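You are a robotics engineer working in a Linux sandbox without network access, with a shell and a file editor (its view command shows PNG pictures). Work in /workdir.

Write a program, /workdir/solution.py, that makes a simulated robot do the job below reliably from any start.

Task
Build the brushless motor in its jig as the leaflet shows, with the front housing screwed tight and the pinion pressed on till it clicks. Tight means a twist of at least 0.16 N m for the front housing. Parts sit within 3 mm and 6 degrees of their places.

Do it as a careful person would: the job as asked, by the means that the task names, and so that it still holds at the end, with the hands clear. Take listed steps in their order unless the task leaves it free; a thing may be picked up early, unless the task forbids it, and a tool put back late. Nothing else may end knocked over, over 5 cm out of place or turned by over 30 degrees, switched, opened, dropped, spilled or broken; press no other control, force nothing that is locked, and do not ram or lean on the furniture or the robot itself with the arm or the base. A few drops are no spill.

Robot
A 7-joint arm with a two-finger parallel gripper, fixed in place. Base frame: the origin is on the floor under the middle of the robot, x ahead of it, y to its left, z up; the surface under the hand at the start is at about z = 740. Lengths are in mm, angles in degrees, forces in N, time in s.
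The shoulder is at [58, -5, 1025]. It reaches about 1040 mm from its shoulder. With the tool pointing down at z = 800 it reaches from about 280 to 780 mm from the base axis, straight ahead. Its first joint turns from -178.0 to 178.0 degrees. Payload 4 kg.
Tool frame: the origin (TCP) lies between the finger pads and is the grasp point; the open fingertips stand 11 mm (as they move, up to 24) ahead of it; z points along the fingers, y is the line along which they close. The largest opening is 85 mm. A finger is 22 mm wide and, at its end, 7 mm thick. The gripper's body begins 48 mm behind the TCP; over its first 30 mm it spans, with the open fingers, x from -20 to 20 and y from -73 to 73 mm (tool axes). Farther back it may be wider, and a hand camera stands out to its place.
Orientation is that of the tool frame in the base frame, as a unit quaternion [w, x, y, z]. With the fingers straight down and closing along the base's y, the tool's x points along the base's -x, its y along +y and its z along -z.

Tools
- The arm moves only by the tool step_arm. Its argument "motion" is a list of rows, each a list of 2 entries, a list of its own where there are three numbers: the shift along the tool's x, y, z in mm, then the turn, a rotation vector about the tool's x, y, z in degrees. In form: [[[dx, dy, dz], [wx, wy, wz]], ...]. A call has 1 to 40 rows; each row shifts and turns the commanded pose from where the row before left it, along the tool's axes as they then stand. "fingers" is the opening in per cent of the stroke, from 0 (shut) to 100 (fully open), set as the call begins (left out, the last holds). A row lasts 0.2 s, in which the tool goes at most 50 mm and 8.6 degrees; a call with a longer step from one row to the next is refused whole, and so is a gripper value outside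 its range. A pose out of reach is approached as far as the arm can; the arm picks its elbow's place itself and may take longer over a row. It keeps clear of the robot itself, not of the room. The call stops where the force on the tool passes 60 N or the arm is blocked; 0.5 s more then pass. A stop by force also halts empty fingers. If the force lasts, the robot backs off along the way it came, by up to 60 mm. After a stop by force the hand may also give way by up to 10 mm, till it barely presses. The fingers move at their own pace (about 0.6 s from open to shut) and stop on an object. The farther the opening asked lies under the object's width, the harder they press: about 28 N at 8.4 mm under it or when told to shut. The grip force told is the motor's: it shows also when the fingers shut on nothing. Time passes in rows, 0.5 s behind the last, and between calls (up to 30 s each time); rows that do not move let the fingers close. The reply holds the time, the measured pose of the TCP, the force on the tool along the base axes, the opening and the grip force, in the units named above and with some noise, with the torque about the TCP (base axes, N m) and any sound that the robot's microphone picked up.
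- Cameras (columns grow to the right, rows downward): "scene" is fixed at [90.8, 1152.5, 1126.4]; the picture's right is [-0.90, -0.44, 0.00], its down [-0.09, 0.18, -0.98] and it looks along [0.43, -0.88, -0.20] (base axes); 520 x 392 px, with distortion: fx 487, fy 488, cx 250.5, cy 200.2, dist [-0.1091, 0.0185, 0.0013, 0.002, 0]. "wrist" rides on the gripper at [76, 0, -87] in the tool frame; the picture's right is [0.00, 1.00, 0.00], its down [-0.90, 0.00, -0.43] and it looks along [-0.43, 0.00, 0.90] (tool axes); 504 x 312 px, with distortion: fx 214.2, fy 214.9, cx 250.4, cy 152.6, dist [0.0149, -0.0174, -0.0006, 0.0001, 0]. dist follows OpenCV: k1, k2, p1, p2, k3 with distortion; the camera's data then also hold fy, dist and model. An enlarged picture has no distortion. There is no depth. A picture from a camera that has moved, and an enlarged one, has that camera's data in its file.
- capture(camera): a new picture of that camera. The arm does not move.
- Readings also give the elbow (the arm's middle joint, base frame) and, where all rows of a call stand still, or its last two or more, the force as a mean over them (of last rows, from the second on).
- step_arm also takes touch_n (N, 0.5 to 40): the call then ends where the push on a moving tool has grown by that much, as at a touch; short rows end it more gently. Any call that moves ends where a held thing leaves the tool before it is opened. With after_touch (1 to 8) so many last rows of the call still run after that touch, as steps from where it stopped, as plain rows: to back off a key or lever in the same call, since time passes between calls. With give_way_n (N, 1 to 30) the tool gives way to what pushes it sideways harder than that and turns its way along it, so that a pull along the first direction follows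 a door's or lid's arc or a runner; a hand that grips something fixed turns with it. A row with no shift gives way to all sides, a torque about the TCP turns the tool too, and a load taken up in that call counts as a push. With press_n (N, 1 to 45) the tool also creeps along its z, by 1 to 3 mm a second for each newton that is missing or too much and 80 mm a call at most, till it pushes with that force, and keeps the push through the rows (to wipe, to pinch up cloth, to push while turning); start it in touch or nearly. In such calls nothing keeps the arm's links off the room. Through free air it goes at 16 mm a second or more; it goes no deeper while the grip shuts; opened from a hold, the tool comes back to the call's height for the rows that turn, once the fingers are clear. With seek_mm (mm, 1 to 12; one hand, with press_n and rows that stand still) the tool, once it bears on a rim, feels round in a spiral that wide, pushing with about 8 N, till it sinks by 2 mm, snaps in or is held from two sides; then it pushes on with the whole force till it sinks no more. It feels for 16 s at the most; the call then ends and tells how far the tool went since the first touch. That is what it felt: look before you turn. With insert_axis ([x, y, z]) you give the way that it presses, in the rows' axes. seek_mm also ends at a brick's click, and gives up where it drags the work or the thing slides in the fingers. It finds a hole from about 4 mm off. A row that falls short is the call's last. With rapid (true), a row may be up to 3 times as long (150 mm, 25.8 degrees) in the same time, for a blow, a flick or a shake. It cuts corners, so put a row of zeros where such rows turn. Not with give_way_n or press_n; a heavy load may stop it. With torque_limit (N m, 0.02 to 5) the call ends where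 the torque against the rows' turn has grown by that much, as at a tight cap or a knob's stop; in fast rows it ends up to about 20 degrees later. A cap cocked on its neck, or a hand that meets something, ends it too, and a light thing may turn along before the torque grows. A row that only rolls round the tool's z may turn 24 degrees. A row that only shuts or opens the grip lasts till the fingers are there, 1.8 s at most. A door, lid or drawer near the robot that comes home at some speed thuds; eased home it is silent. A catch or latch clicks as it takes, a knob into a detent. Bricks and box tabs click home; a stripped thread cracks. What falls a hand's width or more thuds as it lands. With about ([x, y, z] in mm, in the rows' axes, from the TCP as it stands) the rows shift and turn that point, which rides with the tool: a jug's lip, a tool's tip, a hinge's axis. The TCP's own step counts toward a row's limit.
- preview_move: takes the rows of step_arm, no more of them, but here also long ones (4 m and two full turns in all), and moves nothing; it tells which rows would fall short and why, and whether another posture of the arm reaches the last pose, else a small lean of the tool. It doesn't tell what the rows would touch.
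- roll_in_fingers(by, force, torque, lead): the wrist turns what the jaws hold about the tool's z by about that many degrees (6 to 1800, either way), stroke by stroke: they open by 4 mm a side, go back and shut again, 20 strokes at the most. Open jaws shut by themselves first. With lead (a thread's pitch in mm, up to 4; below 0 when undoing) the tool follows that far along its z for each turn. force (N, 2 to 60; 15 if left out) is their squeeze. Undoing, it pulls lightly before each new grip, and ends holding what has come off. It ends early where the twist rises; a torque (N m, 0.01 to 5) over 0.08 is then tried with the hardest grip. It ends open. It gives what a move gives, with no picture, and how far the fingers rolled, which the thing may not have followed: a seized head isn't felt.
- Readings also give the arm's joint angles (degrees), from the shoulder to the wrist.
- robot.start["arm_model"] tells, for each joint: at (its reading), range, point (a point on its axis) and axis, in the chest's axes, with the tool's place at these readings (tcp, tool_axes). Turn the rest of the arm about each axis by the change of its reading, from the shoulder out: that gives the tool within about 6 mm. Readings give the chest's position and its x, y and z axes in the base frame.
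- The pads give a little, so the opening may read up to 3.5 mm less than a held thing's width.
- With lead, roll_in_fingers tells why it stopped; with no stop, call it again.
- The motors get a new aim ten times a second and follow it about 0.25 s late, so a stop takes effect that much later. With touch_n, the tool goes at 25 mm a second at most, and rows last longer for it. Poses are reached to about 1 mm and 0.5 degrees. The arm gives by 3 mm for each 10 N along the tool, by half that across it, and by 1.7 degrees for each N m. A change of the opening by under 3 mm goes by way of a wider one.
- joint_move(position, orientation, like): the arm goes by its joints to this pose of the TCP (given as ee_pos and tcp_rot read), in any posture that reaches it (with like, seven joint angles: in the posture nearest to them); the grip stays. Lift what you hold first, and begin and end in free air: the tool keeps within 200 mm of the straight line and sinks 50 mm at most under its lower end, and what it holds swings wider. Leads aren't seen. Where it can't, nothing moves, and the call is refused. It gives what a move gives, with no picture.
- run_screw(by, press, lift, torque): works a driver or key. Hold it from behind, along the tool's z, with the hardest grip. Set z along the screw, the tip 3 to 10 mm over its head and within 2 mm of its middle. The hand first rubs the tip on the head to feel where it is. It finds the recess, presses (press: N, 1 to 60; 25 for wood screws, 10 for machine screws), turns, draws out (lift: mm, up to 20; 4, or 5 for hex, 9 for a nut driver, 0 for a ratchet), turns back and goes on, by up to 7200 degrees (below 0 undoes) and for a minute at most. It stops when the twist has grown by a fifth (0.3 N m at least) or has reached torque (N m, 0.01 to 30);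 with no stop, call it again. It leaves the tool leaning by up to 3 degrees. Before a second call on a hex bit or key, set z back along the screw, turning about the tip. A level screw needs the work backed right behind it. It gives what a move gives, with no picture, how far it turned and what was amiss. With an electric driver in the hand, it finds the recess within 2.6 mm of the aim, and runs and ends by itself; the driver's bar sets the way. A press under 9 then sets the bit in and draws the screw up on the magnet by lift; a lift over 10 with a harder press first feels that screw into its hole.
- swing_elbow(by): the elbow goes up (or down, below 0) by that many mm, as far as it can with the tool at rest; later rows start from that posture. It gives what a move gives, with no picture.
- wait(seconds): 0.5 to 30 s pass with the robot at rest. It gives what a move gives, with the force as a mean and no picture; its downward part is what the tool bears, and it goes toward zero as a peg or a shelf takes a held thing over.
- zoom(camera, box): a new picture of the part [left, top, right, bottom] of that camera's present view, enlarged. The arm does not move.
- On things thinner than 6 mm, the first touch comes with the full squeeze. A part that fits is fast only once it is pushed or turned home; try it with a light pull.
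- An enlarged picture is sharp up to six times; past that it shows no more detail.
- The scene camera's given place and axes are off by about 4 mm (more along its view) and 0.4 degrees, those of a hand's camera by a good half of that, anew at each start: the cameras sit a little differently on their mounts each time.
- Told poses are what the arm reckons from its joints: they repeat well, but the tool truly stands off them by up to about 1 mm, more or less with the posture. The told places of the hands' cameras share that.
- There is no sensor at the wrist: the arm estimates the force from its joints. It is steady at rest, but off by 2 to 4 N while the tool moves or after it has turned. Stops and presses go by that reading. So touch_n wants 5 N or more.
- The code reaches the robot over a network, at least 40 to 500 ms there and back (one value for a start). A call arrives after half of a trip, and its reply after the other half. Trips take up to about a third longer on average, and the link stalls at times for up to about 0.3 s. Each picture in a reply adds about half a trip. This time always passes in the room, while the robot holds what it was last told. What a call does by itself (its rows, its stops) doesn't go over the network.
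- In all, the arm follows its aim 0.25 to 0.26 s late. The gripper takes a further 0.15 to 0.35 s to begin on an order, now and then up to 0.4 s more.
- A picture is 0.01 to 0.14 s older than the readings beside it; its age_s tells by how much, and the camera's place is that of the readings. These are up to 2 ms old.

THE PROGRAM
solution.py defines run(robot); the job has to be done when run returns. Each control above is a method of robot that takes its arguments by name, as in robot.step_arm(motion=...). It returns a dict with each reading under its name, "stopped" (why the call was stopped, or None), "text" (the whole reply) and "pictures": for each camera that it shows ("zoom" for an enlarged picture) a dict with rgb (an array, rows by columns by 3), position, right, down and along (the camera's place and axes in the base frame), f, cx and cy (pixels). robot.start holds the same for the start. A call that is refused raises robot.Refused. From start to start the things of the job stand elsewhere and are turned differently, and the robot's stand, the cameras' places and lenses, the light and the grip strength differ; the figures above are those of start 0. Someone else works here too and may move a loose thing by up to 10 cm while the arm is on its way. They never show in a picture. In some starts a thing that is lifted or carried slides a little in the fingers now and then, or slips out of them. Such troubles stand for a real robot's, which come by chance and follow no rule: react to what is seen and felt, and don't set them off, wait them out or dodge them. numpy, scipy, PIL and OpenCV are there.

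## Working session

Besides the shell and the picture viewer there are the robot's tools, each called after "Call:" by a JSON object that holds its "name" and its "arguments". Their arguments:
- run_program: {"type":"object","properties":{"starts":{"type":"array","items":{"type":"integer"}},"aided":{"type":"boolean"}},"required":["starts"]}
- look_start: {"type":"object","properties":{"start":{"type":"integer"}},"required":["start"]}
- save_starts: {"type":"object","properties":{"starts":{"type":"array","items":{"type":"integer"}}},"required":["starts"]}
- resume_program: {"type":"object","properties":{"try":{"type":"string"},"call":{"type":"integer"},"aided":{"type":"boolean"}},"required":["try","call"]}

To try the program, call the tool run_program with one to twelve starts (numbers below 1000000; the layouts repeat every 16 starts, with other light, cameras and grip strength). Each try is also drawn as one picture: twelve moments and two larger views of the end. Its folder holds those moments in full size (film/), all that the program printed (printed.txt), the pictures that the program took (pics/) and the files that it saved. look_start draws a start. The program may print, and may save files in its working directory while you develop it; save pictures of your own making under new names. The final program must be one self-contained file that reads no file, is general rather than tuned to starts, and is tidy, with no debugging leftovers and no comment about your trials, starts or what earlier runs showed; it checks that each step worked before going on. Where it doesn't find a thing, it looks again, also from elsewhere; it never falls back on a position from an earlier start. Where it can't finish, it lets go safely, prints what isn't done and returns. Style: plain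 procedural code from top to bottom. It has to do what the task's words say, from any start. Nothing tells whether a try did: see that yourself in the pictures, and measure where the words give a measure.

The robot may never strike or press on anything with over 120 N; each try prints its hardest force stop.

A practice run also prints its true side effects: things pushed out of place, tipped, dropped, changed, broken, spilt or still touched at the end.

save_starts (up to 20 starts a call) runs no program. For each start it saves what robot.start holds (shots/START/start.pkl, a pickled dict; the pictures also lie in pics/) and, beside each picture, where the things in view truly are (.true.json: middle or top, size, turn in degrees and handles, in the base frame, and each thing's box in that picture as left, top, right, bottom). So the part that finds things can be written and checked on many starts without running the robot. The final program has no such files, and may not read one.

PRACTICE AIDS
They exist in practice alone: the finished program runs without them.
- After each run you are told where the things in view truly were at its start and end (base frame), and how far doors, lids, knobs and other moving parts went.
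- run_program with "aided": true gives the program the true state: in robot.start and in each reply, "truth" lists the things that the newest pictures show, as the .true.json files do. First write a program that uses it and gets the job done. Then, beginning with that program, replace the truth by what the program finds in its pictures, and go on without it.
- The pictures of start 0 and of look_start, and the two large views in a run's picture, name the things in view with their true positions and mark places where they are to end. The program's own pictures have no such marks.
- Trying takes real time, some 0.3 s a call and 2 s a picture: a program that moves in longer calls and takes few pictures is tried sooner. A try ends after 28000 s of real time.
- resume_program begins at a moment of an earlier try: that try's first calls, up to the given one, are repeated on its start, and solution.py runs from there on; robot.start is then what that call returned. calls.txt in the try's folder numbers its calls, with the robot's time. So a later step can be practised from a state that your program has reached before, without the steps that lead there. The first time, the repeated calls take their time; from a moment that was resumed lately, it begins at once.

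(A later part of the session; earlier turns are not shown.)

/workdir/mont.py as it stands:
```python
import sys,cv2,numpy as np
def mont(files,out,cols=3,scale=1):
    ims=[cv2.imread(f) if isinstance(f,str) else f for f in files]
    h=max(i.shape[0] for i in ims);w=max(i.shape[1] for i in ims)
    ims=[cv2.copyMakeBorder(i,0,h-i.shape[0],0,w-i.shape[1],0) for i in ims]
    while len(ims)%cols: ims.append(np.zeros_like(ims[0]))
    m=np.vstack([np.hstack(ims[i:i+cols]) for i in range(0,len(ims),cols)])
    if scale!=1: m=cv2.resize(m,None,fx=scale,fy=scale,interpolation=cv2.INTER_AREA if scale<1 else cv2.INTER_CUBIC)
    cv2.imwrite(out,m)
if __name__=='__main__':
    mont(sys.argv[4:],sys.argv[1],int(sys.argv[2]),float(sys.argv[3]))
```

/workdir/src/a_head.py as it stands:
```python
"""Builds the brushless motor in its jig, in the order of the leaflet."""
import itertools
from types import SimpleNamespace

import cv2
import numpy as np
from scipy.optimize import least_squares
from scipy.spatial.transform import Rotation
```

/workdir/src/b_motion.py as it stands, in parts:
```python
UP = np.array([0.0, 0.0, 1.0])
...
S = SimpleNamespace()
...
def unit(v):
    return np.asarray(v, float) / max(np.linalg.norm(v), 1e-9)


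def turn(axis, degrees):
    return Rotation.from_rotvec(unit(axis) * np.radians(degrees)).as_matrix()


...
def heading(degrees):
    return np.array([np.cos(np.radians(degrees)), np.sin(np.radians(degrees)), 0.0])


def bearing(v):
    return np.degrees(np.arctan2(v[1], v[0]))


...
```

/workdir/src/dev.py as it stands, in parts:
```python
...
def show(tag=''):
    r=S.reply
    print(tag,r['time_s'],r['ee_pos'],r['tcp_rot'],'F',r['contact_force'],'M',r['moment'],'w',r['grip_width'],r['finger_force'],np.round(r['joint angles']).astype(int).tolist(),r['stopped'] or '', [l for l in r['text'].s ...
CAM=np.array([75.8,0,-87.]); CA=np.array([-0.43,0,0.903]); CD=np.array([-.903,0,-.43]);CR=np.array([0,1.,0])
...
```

View /workdir/pics/a.png

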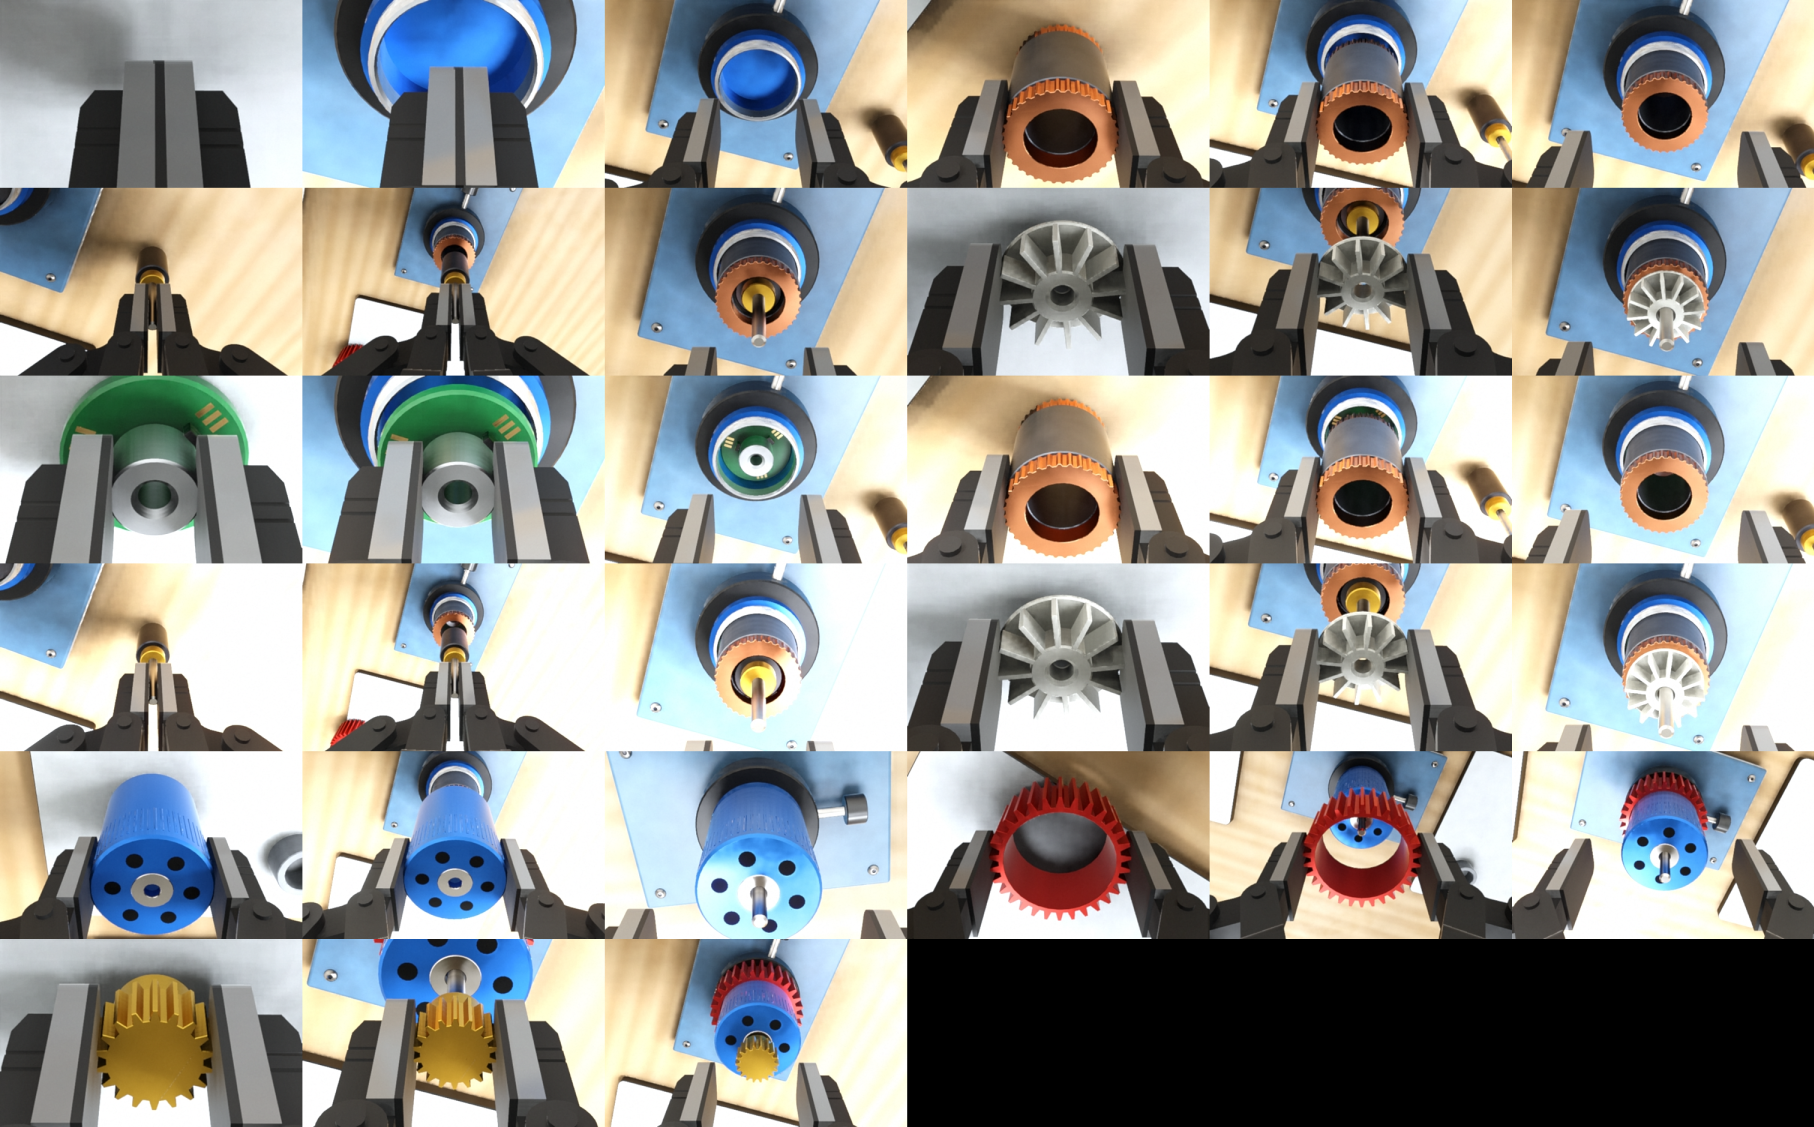

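View /workdir/runs/010_start1/film.png

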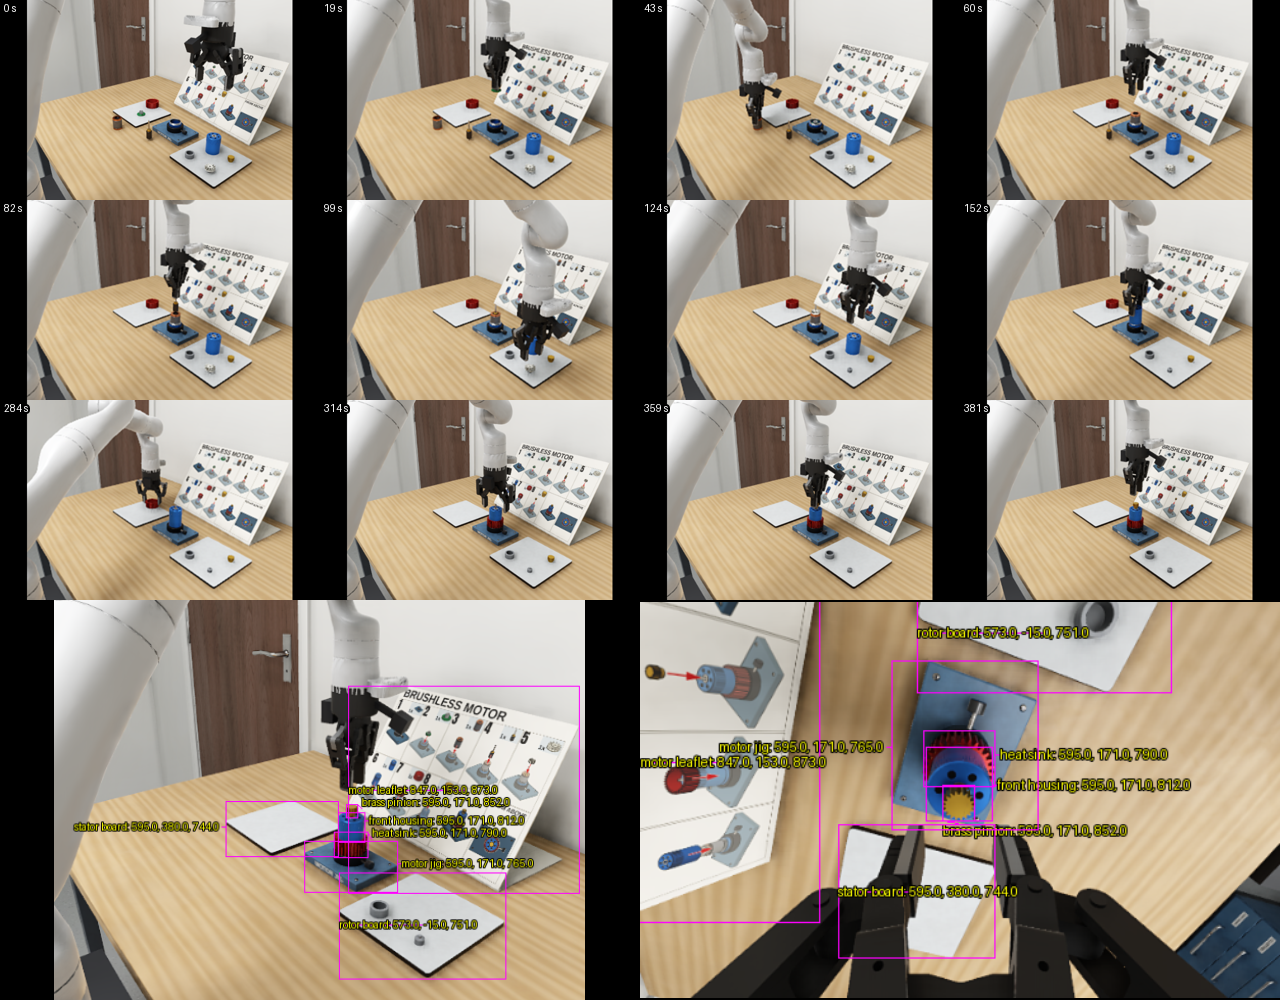

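```bash
cd /workdir; cat > src/c_shapes.py <<'E'
# ---------------------------------------------------------------- shapes

def make_shape(rings, teeth=None, holes=None):
    """A turned part as a stack of rings (inner radius, outer radius, bottom, top, colour).

    teeth: (ring, count, root radius, width at the root, width at the tip); holes: (count, circle, radius).
    """
    rims = set()
    for k, (inner, outer, bottom, top, _) in enumerate(rings):
        toothed = teeth and teeth[0] == k
        rims |= {(r, z) for r in (inner, 0 if toothed else outer) if r for z in (bottom, top)}
    circles = [(np.array([0, 0, z]), r) for r, z in sorted(rims)]
    height = max(ring[3] for ring in rings)
    details, period = [], 0
    if holes:
        period = 360 / holes[0]
        circles += [(holes[1] * heading(a) + height * UP, holes[2]) for a in np.arange(0, 360, period)]
    points, tangents = [], []
    for centre, r in circles:
        for a in np.linspace(0, 360, int(8 + 2.6 * r), endpoint=False):
            points.append(centre + r * heading(a))
            tangents.append(heading(a + 90))
            details.append(bool(centre[:2].any()))
    if teeth:
        k, count, root, root_width, tip_width = teeth
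        period, tip = 360 / count, rings[k][1]
        for a, z in itertools.product(np.arange(0, 360, period), rings[k][2:4]):
            out, side = heading(a), heading(a + 90)
            marks = [(tip * out, side), (root * heading(a + period / 2), heading(a + period / 2 + 90))]
            for sign, t in itertools.product((-0.5, 0.5), (0.5,) if tip - root < 5 else (0.25, 0.5, 0.75)):
                foot, end = root * out + sign * root_width * side, tip * out + sign * tip_width * side
                marks.append((foot + t * (end - foot), unit(end - foot)))
            points += [point + z * UP for point, _ in marks]
            tangents += [tangent for _, tangent in marks]
            details += [True] * len(marks)
    return SimpleNamespace(rings=np.array([ring[:4] for ring in rings], float), colours=[ring[4] for ring in rings],
                           points=np.array(points), tangents=np.array(tangents), details=np.array(details),
                           period=period, height=height, radius=max(ring[1] for ring in rings))


SHAPES = {
    "jig": make_shape([(22.5, 30, 18, 37, "black"), (18.2, 22.5, 34, 44, "blue"), (18.2, 20.3, 44, 51, "steel"),
                       (0, 18.2, 18, 34, "blue")]),
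    "sensor disc": make_shape([(3, 17.5, 0, 4, "green"), (3, 7.75, 4, 16, "steel")]),
    "stator": make_shape([(11, 17.5, 0, 5, "copper"), (11, 17.5, 5, 39, "steel"), (11, 17.5, 39, 44, "copper")]),
    "rotor": make_shape([(0, 3, 0, 6, "steel"), (0, 10, 6, 37, "black"), (0, 7, 37, 40, "brass"), (0, 3, 40, 74, "steel")]),
    "cooling fan": make_shape([(3.3, 15, 0, 1.5, "white"), (3.3, 15, 1.5, 9, "white")], teeth=(1, 12, 7, 1.2, 1.2)),
    "front housing": make_shape([(20.5, 22.5, 0, 52, "blue"), (7.5, 22.5, 52, 56, "blue"), (3.3, 7.5, 52, 56, "steel")],
                                holes=(6, 14, 3)),
    "heat sink": make_shape([(23, 29, 0, 26, "red")], teeth=(0, 32, 25, 3, 1.5)),
    "pinion": make_shape([(3, 7, 0, 6, "brass"), (0, 10, 6, 16, "brass")], teeth=(1, 18, 8.3, 1.8, 1)),
}


def body(name, p, R=None):
    """A part with the middle of its underside at p and its axis along the z of R."""
    return SimpleNamespace(name=name, shape=SHAPES[name], p=np.array(p, float), R=np.eye(3) if R is None else R, score=0.0)


def middle(part):
    return part.p + part.R[:, 2] * part.shape.height / 2


def moved(part, shift, rotation=None):
    """The part shifted, and turned about its middle."""
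    R = part.R if rotation is None else rotation @ part.R
    return body(part.name, middle(part) + shift - R[:, 2] * part.shape.height / 2, R)


def tip_reach(width):
    """How far the fingertips stand ahead of the TCP."""
    return np.sqrt(57.15 ** 2 - (width / 2 - 6.2) ** 2) - 33.15


def finger_boxes(width):
    """Both fingers as boxes (low corner, high corner) in the tool frame."""
    tip, y = tip_reach(width), width / 2
    right = np.array([[[-11, y, tip - 38], [11, y + 7.5, tip]], [[-12, y + 7, tip - 45], [12, y + 16, tip - 8]],
                      [[-16, y + 10, -70], [16, y + 36, tip - 34]], [[-18, y + 20, -80], [18, 73, -46]]])
    left = right * [1, -1, 1]
    left[:, :, 1] = left[:, ::-1, 1].copy()
    return np.concatenate([right, left])


def ring_hits(part, eye, targets):
    """Where each ray from the eye first meets each ring, as a share of the way to its target."""
    o, d = (eye - part.p) @ part.R, (targets - eye) @ part.R
    inner, outer, bottom, top = part.shape.rings.T[:, :, None]
    a, b, c = d[:, 0] ** 2 + d[:, 1] ** 2 + 1e-9, d[:, :2] @ o[:2], o[:2] @ o[:2]
    with np.errstate(all="ignore"):
        caps = np.array([(bottom - o[2]) / d[:, 2], (top - o[2]) / d[:, 2]])
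        wall, bore = np.sqrt(b * b - a * (c - outer ** 2)), np.sqrt(b * b - a * (c - inner ** 2))
        enter, leave = np.maximum(caps.min(0), (-b - wall) / a), np.minimum(caps.max(0), (wall - b) / a)
        enter = np.where(np.abs(a * enter + b) < bore, (bore - b) / a, enter)
        return np.where((enter < leave) & (enter > 0), enter, np.inf)


def hidden_by_fingers(view, targets):
    o, d = (view.eye - view.tool_p) @ view.tool_R, (targets - view.eye) @ view.tool_R + 1e-9
    faces = (finger_boxes(view.width)[:, :, None, :] - o) / d
    enter, leave = faces.min(1).max(2), faces.max(1).min(2)
    return ((enter < leave) & (enter > 0) & (enter < 0.995)).any(0)
E
cat > src/d_vision.py <<'E'
# ---------------------------------------------------------------- pictures

def make_view(picture, tool_p, tool_R, width):
    rgb = cv2.GaussianBlur(picture["rgb"].astype(np.float32), (0, 0), 0.9)
    view = SimpleNamespace(
        rgb=rgb, f=picture["f"], centre=np.array([picture["cx"], picture["cy"]]), size=np.array(rgb.shape[1::-1]),
        told_eye=np.array(picture["position"], float),
        told_axes=Rotation.from_matrix(np.array([picture[k] for k in ("right", "down", "along")]).T).as_matrix(),
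        tool_p=tool_p, tool_R=tool_R, width=width, maps=None,
        slope_u=cv2.Sobel(rgb, -1, 1, 0, scale=0.125), slope_v=cv2.Sobel(rgb, -1, 0, 1, scale=0.125))
    mount(view, S.mount)
    return view


def mount(view, correction):
    """Places the camera of a view with a correction (shift and turn in the tool frame) to its told mount."""
    view.eye = view.told_eye + view.tool_R @ correction[:3]
    view.axes = Rotation.from_rotvec(view.tool_R @ correction[3:], degrees=True).as_matrix() @ view.told_axes


def project(view, points):
    q = (points - view.eye) @ view.axes
    return view.centre + view.f * q[..., :2] / np.maximum(q[..., 2:], 1.0)


def on_plane(view, pixels, z):
    rays = np.concatenate([(pixels - view.centre) / view.f, np.ones_like(pixels[..., :1])], -1) @ view.axes.T
    return view.eye + rays * (z - view.eye[2]) / np.minimum(rays[..., 2:], -0.05)


def pixel_size(view, point):
    return max((point - view.eye) @ view.axes[:, 2], 1.0) / view.f


def in_sight(view, points):
    pixels = project(view, points)
    return ((pixels > 2) & (pixels < view.size - 3)).all(1) & ~hidden_by_fingers(view, points)


def sample(image, pixels):
    return cv2.remap(image, pixels.astype(np.float32), None, cv2.INTER_LINEAR, borderMode=cv2.BORDER_REPLICATE)


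def contour(part, view, others=(), details=True):
    """The visible points on a part's rims and sides, with their normals in the picture."""
    shape = part.shape
    keep = ~shape.details | details
    points, tangents = [shape.points[keep]], [shape.tangents[keep]]
    eye = (view.eye - part.p) @ part.R
    for _, r, bottom, top in shape.rings:
        if np.hypot(*eye[:2]) > r + 2 and top - bottom > 3:
            heights = np.linspace(bottom, top, int((top - bottom) / 2) + 2)[1:-1, None] * UP
            for side in (-1, 1):
                points.append(heights + r * heading(bearing(eye) + side * np.degrees(np.arccos(r / np.hypot(*eye[:2])))))
                tangents.append(np.tile(UP, (len(heights), 1)))
    points, tangents = np.concatenate(points) @ part.R.T + part.p, np.concatenate(tangents) @ part.R.T
    seen = in_sight(view, points)
    for thing in (part, *others):
        seen &= ring_hits(thing, view.eye, points).min(0) > 0.996
    points, tangents = points[seen], tangents[seen]
    along = project(view, points + 0.1 * tangents) - project(view, points)
    return points, along[:, ::-1] * [1, -1] / (np.linalg.norm(along, axis=1, keepdims=True) + 1e-9)


def edge_strength(slope_u, slope_v, nu, nv):
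    """From 0 to 1: how clearly the colour changes along the normal (nu, nv) rather than across it."""
    across, along = slope_u * nu + slope_v * nv, slope_u * nv - slope_v * nu
    return np.maximum(np.sqrt((across ** 2).sum(-1)) - np.sqrt((along ** 2).sum(-1)), 0)


def nearest_edges(view, points, normals, reach):
    """For each contour point, the edge within reach (pixels) along its normal: its pixel and how clear it is."""
    steps = np.arange(-int(reach) - 2, int(reach) + 3)
    start = project(view, points)
    pixels = start[:, None] + steps[:, None] * normals[:, None]
    g = edge_strength(sample(view.slope_u, pixels), sample(view.slope_v, pixels), *normals.T[:, :, None, None])
    before, here, after = g[:, :-2], g[:, 1:-1], g[:, 2:]
    offset = steps[1:-1] + np.clip(0.5 * (after - before) / np.maximum(2 * here - before - after, 1e-3), -0.5, 0.5)
    clear = (here >= before) * (here >= after) * here ** 2 / (here ** 2 + 16) * np.exp(-2 * (offset / reach) ** 2)
    best = np.arange(len(points)), clear.argmax(1)
    return start + offset[best][:, None] * normals, clear[best]


def match_edges(part, views, others, reach):
    """Pairs the contour of a part with edges in each view; reach is in mm."""
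    pairs = []
    for view in views:
        size = pixel_size(view, middle(part))
        points, normals = contour(part, view, others, size < 0.7 and reach < 2)
        if len(points):
            pixels, clear = nearest_edges(view, points, normals, max(1.6, reach / size))
            pairs.append((view, (points - part.p) @ part.R, normals, pixels, clear, max(0.7, 0.25 * reach / size)))
    return pairs


def misfit(part, pairs):
    return np.concatenate([((project(view, local @ part.R.T + part.p) - pixels) * normals).sum(1) / spread
                           for view, local, normals, pixels, _, spread in pairs])


def solve(errors, weights, prior, spread):
    """Robust least squares for a small step; prior is where the step would go without any edges."""
    base = errors(np.zeros(len(prior)))
    J = np.array([errors(0.01 * e) - base for e in np.eye(len(prior))]).T / 0.01
    step = np.zeros(len(prior))
    for _ in range(5):
        w = 0.25 * weights / (1 + (base + J @ step) ** 2)
        step = np.linalg.solve(J.T @ (w[:, None] * J) + np.diag(spread ** -2.0), prior / spread ** 2 - J.T @ (w * base))
    return step


def best_spin(part, views, others):
    """Turns a part about its axis so that its teeth or holes match."""
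    if not part.shape.period:
        return part
    spun = [moved(part, 0, turn(part.R[:, 2], a * part.shape.period / 8)) for a in range(8)]
    return max(spun, key=lambda p: sum(pair[4].sum() for pair in match_edges(p, views, others, 0.8)))


def fit(part, views, others=(), spread=(8, 8, 8, 12, 12), reaches=(3, 2, 1.4, 1, 0.7, 0.7)):
    """Moves a part till its contour lies on the edges; spread says how far off it may be (mm, degrees)."""
    spread, gone = np.array([*spread, 20.0]), np.zeros(6)

    def stepped(step):
        tilt = Rotation.from_rotvec(part.R @ step[3:], degrees=True).as_matrix()
        return moved(part, step[:3], tilt)

    for k, reach in enumerate(reaches):
        if reach < 2 and (k == 0 or reaches[k - 1] >= 2):
            part = best_spin(part, views, others)
        pairs = match_edges(part, views, others, reach)
        if not pairs:
            break
        step = solve(lambda s: misfit(stepped(s), pairs), np.concatenate([pair[4] for pair in pairs]), -gone, spread)
        part, gone = stepped(step), gone + step
    pairs = match_edges(part, views, others, 0.6)
    part.score = sum(pair[4].sum() for pair in pairs) / (10 + sum(len(pair[4]) for pair in pairs))
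    return part


def calibrate(jig, views):
    """Fits the camera's mount together with the jig, which the views show from several sides."""
    spread = np.array([8, 8, 2, 2, 2, 2, 0.25, 0.25, 0.25])
    for reach in (3, 2, 1.4, 1, 0.7, 0.7):
        pairs = match_edges(jig, views, (), reach)

        def errors(step):
            for view in views:
                mount(view, S.mount + step[3:])
            return misfit(moved(jig, step[:3]), pairs)

        prior = np.concatenate([[0, 0, TABLE - jig.p[2]], -S.mount])
        step = solve(errors, np.concatenate([pair[4] for pair in pairs]), prior, spread)
        errors(step)
        jig, S.mount = moved(jig, step[:3]), S.mount + step[3:]
    return fit(jig, views, spread=(1, 1, 1, 0.01, 0.01), reaches=(0.7,))


E
cat > vlib.py <<'E'
import pickle,glob,sys,time
sys.path.insert(0,'/workdir')
from mont import mont
for f in ['a_head','b_motion','c_shapes','d_vision']+[x for x in ['e_find','f_plan'] if glob.glob('/workdir/src/'+x+'.py')]:
    exec(compile(open('/workdir/src/'+f+'.py').read(),f+'.py','exec'))
S.mount=np.zeros(6); S.shoulder=np.array([60.,0,1025]); S.table=740.
NM={'motor jig':'jig','brass pinion':'pinion'}
def nm(n): return NM.get(n,n)
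def load(d): return pickle.load(open(d+'/log.pkl','rb'))
def vw(e): return make_view(e['pic'],e['p'],e['R'],e['width'])
def tr(e,n):
    for t in e['truth'] or []:
        if nm(t['name'])==n: return t
def from_truth(t):
    n=nm(t['name']); c=np.array(t['centre'],float)
    if n=='jig': return body(n,[c[0],c[1],740])
    return body(n,c-UP*SHAPES[n].height/2)
def draw(view,parts,others=(),k=2,details=True):
    im=cv2.resize(view.rgb[:,:,::-1].clip(0,255).astype(np.uint8),None,fx=k,fy=k,interpolation=cv2.INTER_CUBIC)
    for p in parts:
        P,N=contour(p,view,[o for o in list(others)+list(parts) if o is not p],details)
        if not len(P): continue
        px,cl=nearest_edges(view,P,N,max(1.6,0.6/pixel_size(view,middle(p))))
        for u,n,c in zip(project(view,P),N,cl):
            t=np.array([n[1],-n[0]])*1.5
            a,b=((u+0.5)*k-0.5-t*k)*16,((u+0.5)*k-0.5+t*k)*16
            cv2.line(im,tuple(a.astype(int).tolist()),tuple(b.astype(int).tolist()),(0,255,0) if c>0.4 else (255,0,255),1,cv2.LINE_AA,4)
    return im
RUNS=sorted(glob.glob('/workdir/runs/01[23]_start1??'))
E
sed -i 's/^UPPER_ARM, FOREARM, HAND = .*/&\nTABLE = 740.0/' src/a_head.py
cat > /tmp/t1.py <<'E'
exec(open('/workdir/vlib.py').read())
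L=load('runs/007_start1')
V=[vw(e) for e in L[:7]]
j=from_truth(tr(L[0],'jig')); print(j.p)
t=time.time(); j=calibrate(j,V); print(j.p,j.score,S.mount,time.time()-t)
mont([draw(v,[j]) for v in V[:4]],'pics/a.png',2,0.9)
E
python /tmp/t1.py
```

```text
[595. 170. 740.]Traceback (most recent call last):
  File "/tmp/t1.py", line 5, in <module>
    t=time.time(); j=calibrate(j,V); print(j.p,j.score,S.mount,time.time()-t)
                     ~~~~~~~~~^^^^^
  File "d_vision.py", line 152, in calibrate
NameError: name 'TABLE' is not defined
```

View /workdir/pics/a.png

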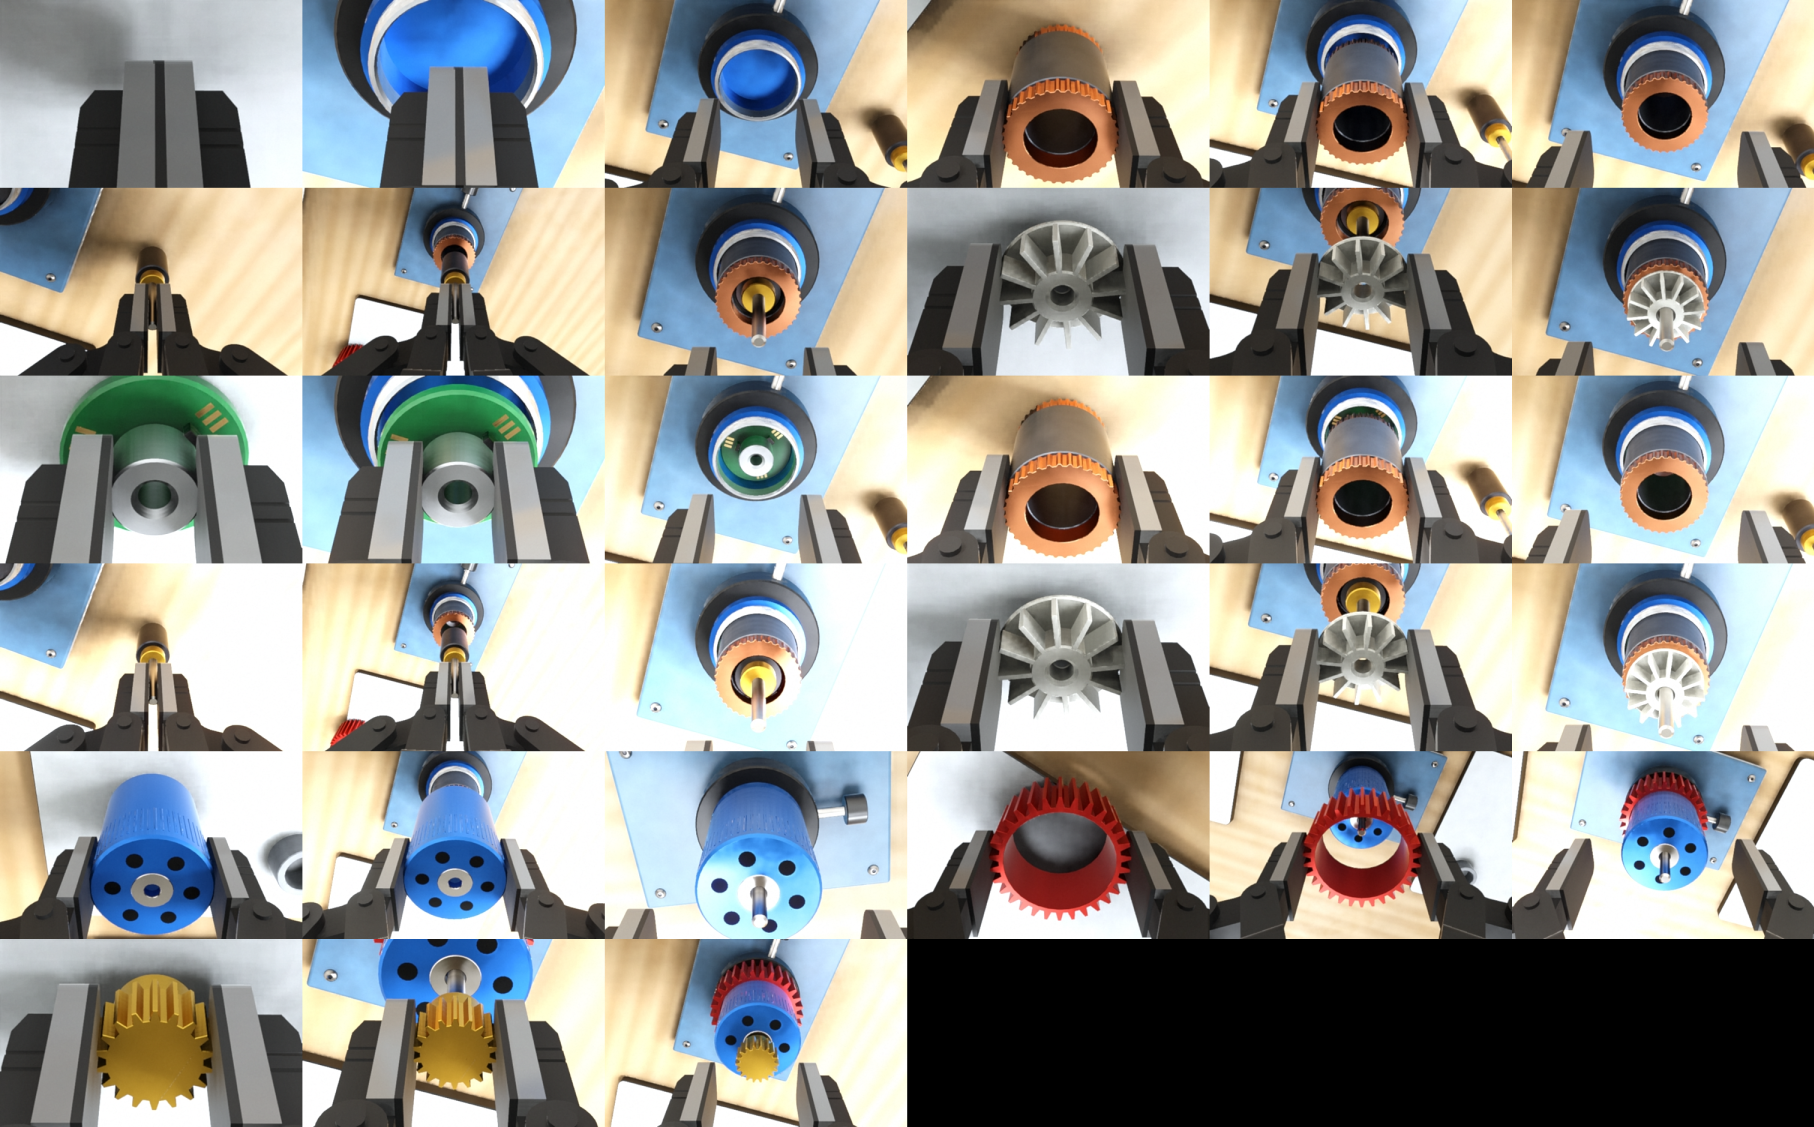

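```bash
cd /workdir; sed -i 's/^UPPER_ARM, FOREARM, HAND = .*/&\nTABLE = 740.0/' src/b_motion.py; grep -n TABLE src/[ab]*.py; rm pics/a.png; python /tmp/t1.py
```

```text
src/b_motion.py:5:TABLE = 740.0
[595. 170. 740.]
[594.89872547 170.00175277 737.70581577] 0.6357449587620865 [ 3.30440363 -0.39229689 -2.20565268 -0.06133298 -0.09496716 -0.00628778] 0.22264790534973145
```

View /workdir/pics/a.png

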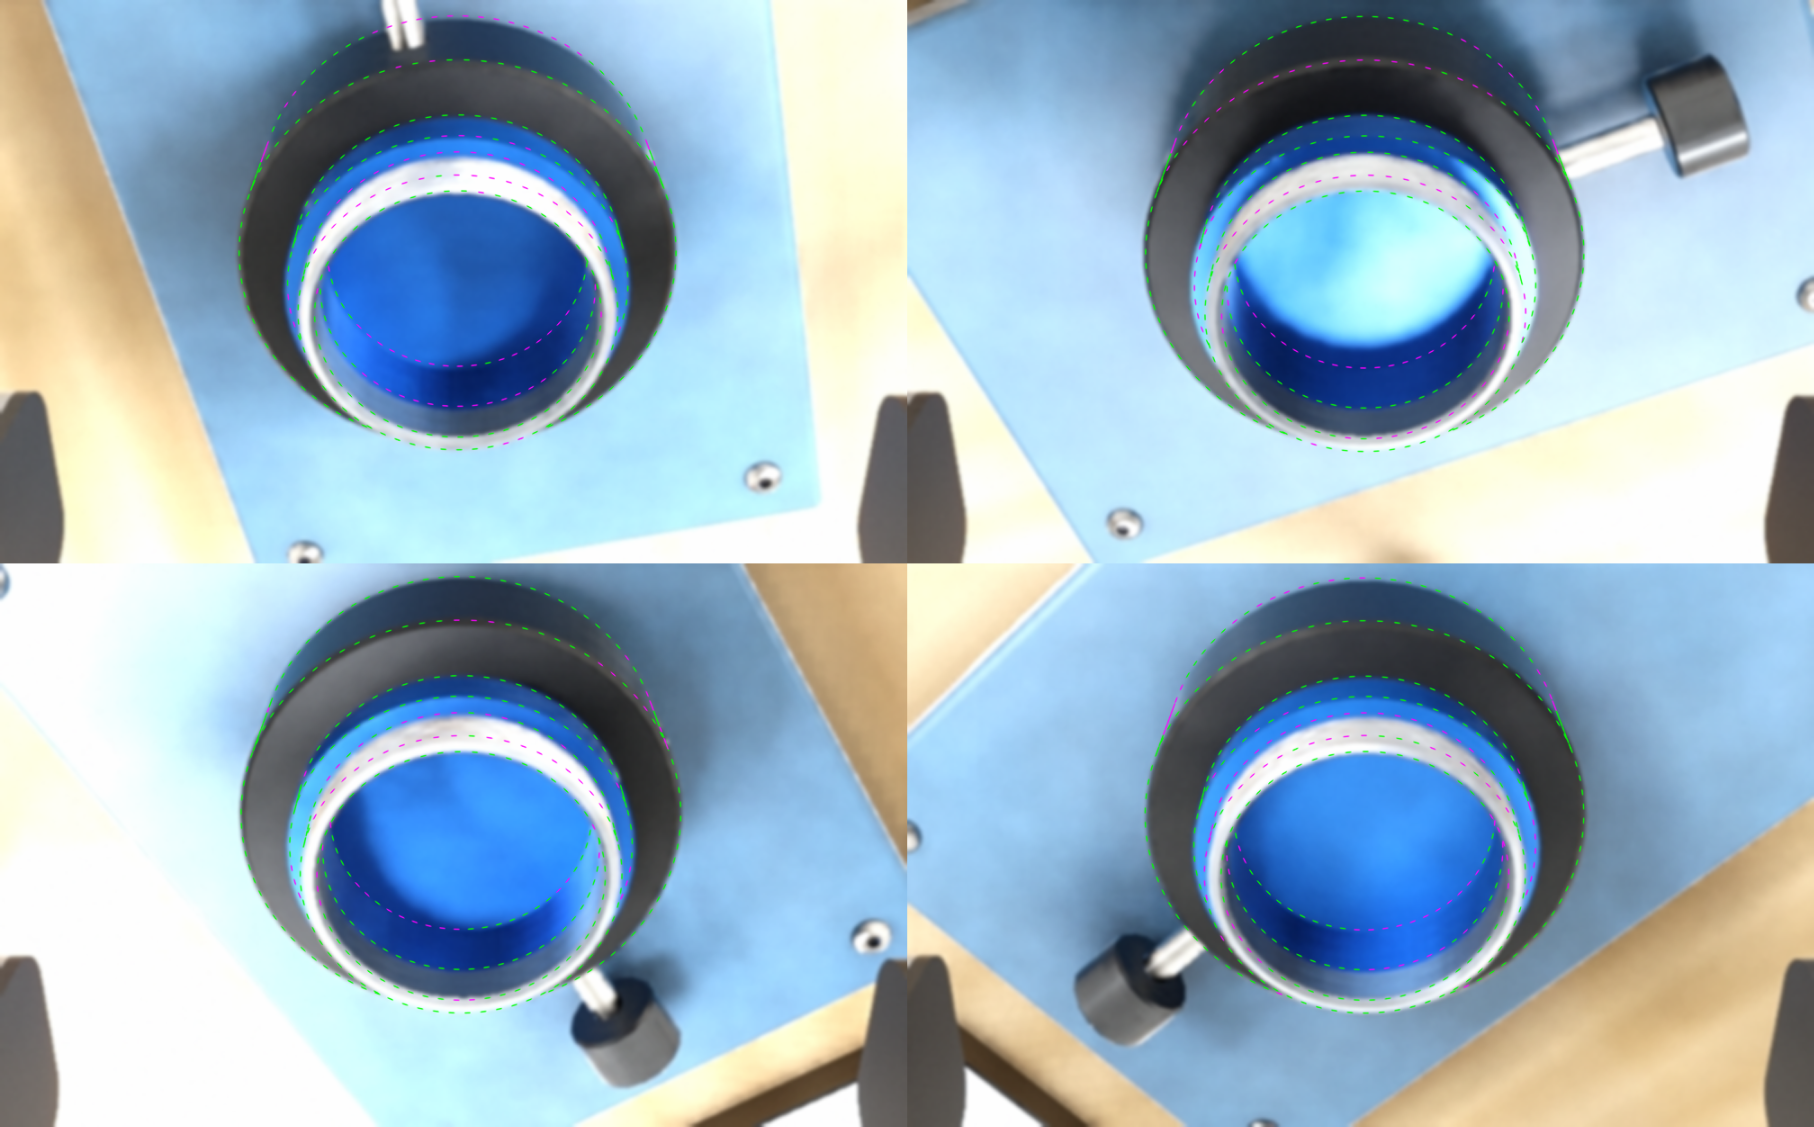

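```bash
cd /workdir; cat > /tmp/t2.py <<'E'
exec(open('/workdir/vlib.py').read())
L=load('runs/007_start1')
V=[vw(e) for e in L[:7]]
j=calibrate(from_truth(tr(L[0],'jig')),V)
ims=[]
for i in range(7,35,4):
    n=nm(L[i]['tag']); V=[vw(e) for e in L[i:i+4]]; p0=from_truth(tr(L[i],n))
    p=fit(p0,V,spread=(5,5,5,.01,.01)); print(n,(p.p-p0.p).round(2),round(p.score,2))
    # top-plane rectification
    v=V[1]; g=np.mgrid[-1:1:400j,-1:1:400j][::-1].transpose(1,2,0)*(p.shape.radius+2)
    P=np.concatenate([g,np.full((400,400,1),p.shape.height)],2)+p.p
    top=sample(v.rgb,project(v,P))[:,:,::-1].astype(np.uint8)
    a=draw(V[0],[p])[:,200:830]; b=draw(V[1],[p])[:,200:830]
    ims+= [a,b,cv2.resize(top,(626,626))]
mont(ims[:12],'pics/a.png',3,0.8); mont(ims[12:],'pics/b.png',3,0.9)
E
python /tmp/t2.py
```

```text
sensor disc [-0.07  0.41 -1.79] 0.7
stator [ 0.24  0.47 -1.59] 0.6
rotor [-0.11 -0.11 -0.26] 0.43
cooling fan [-0.28  0.04 -1.01] 0.67
front housing [ 0.09 -0.6  -1.06] 0.62
heat sink [ 0.06  0.1  -1.73] 0.58
pinion [-0.4  -0.45 -1.2 ] 0.73
```

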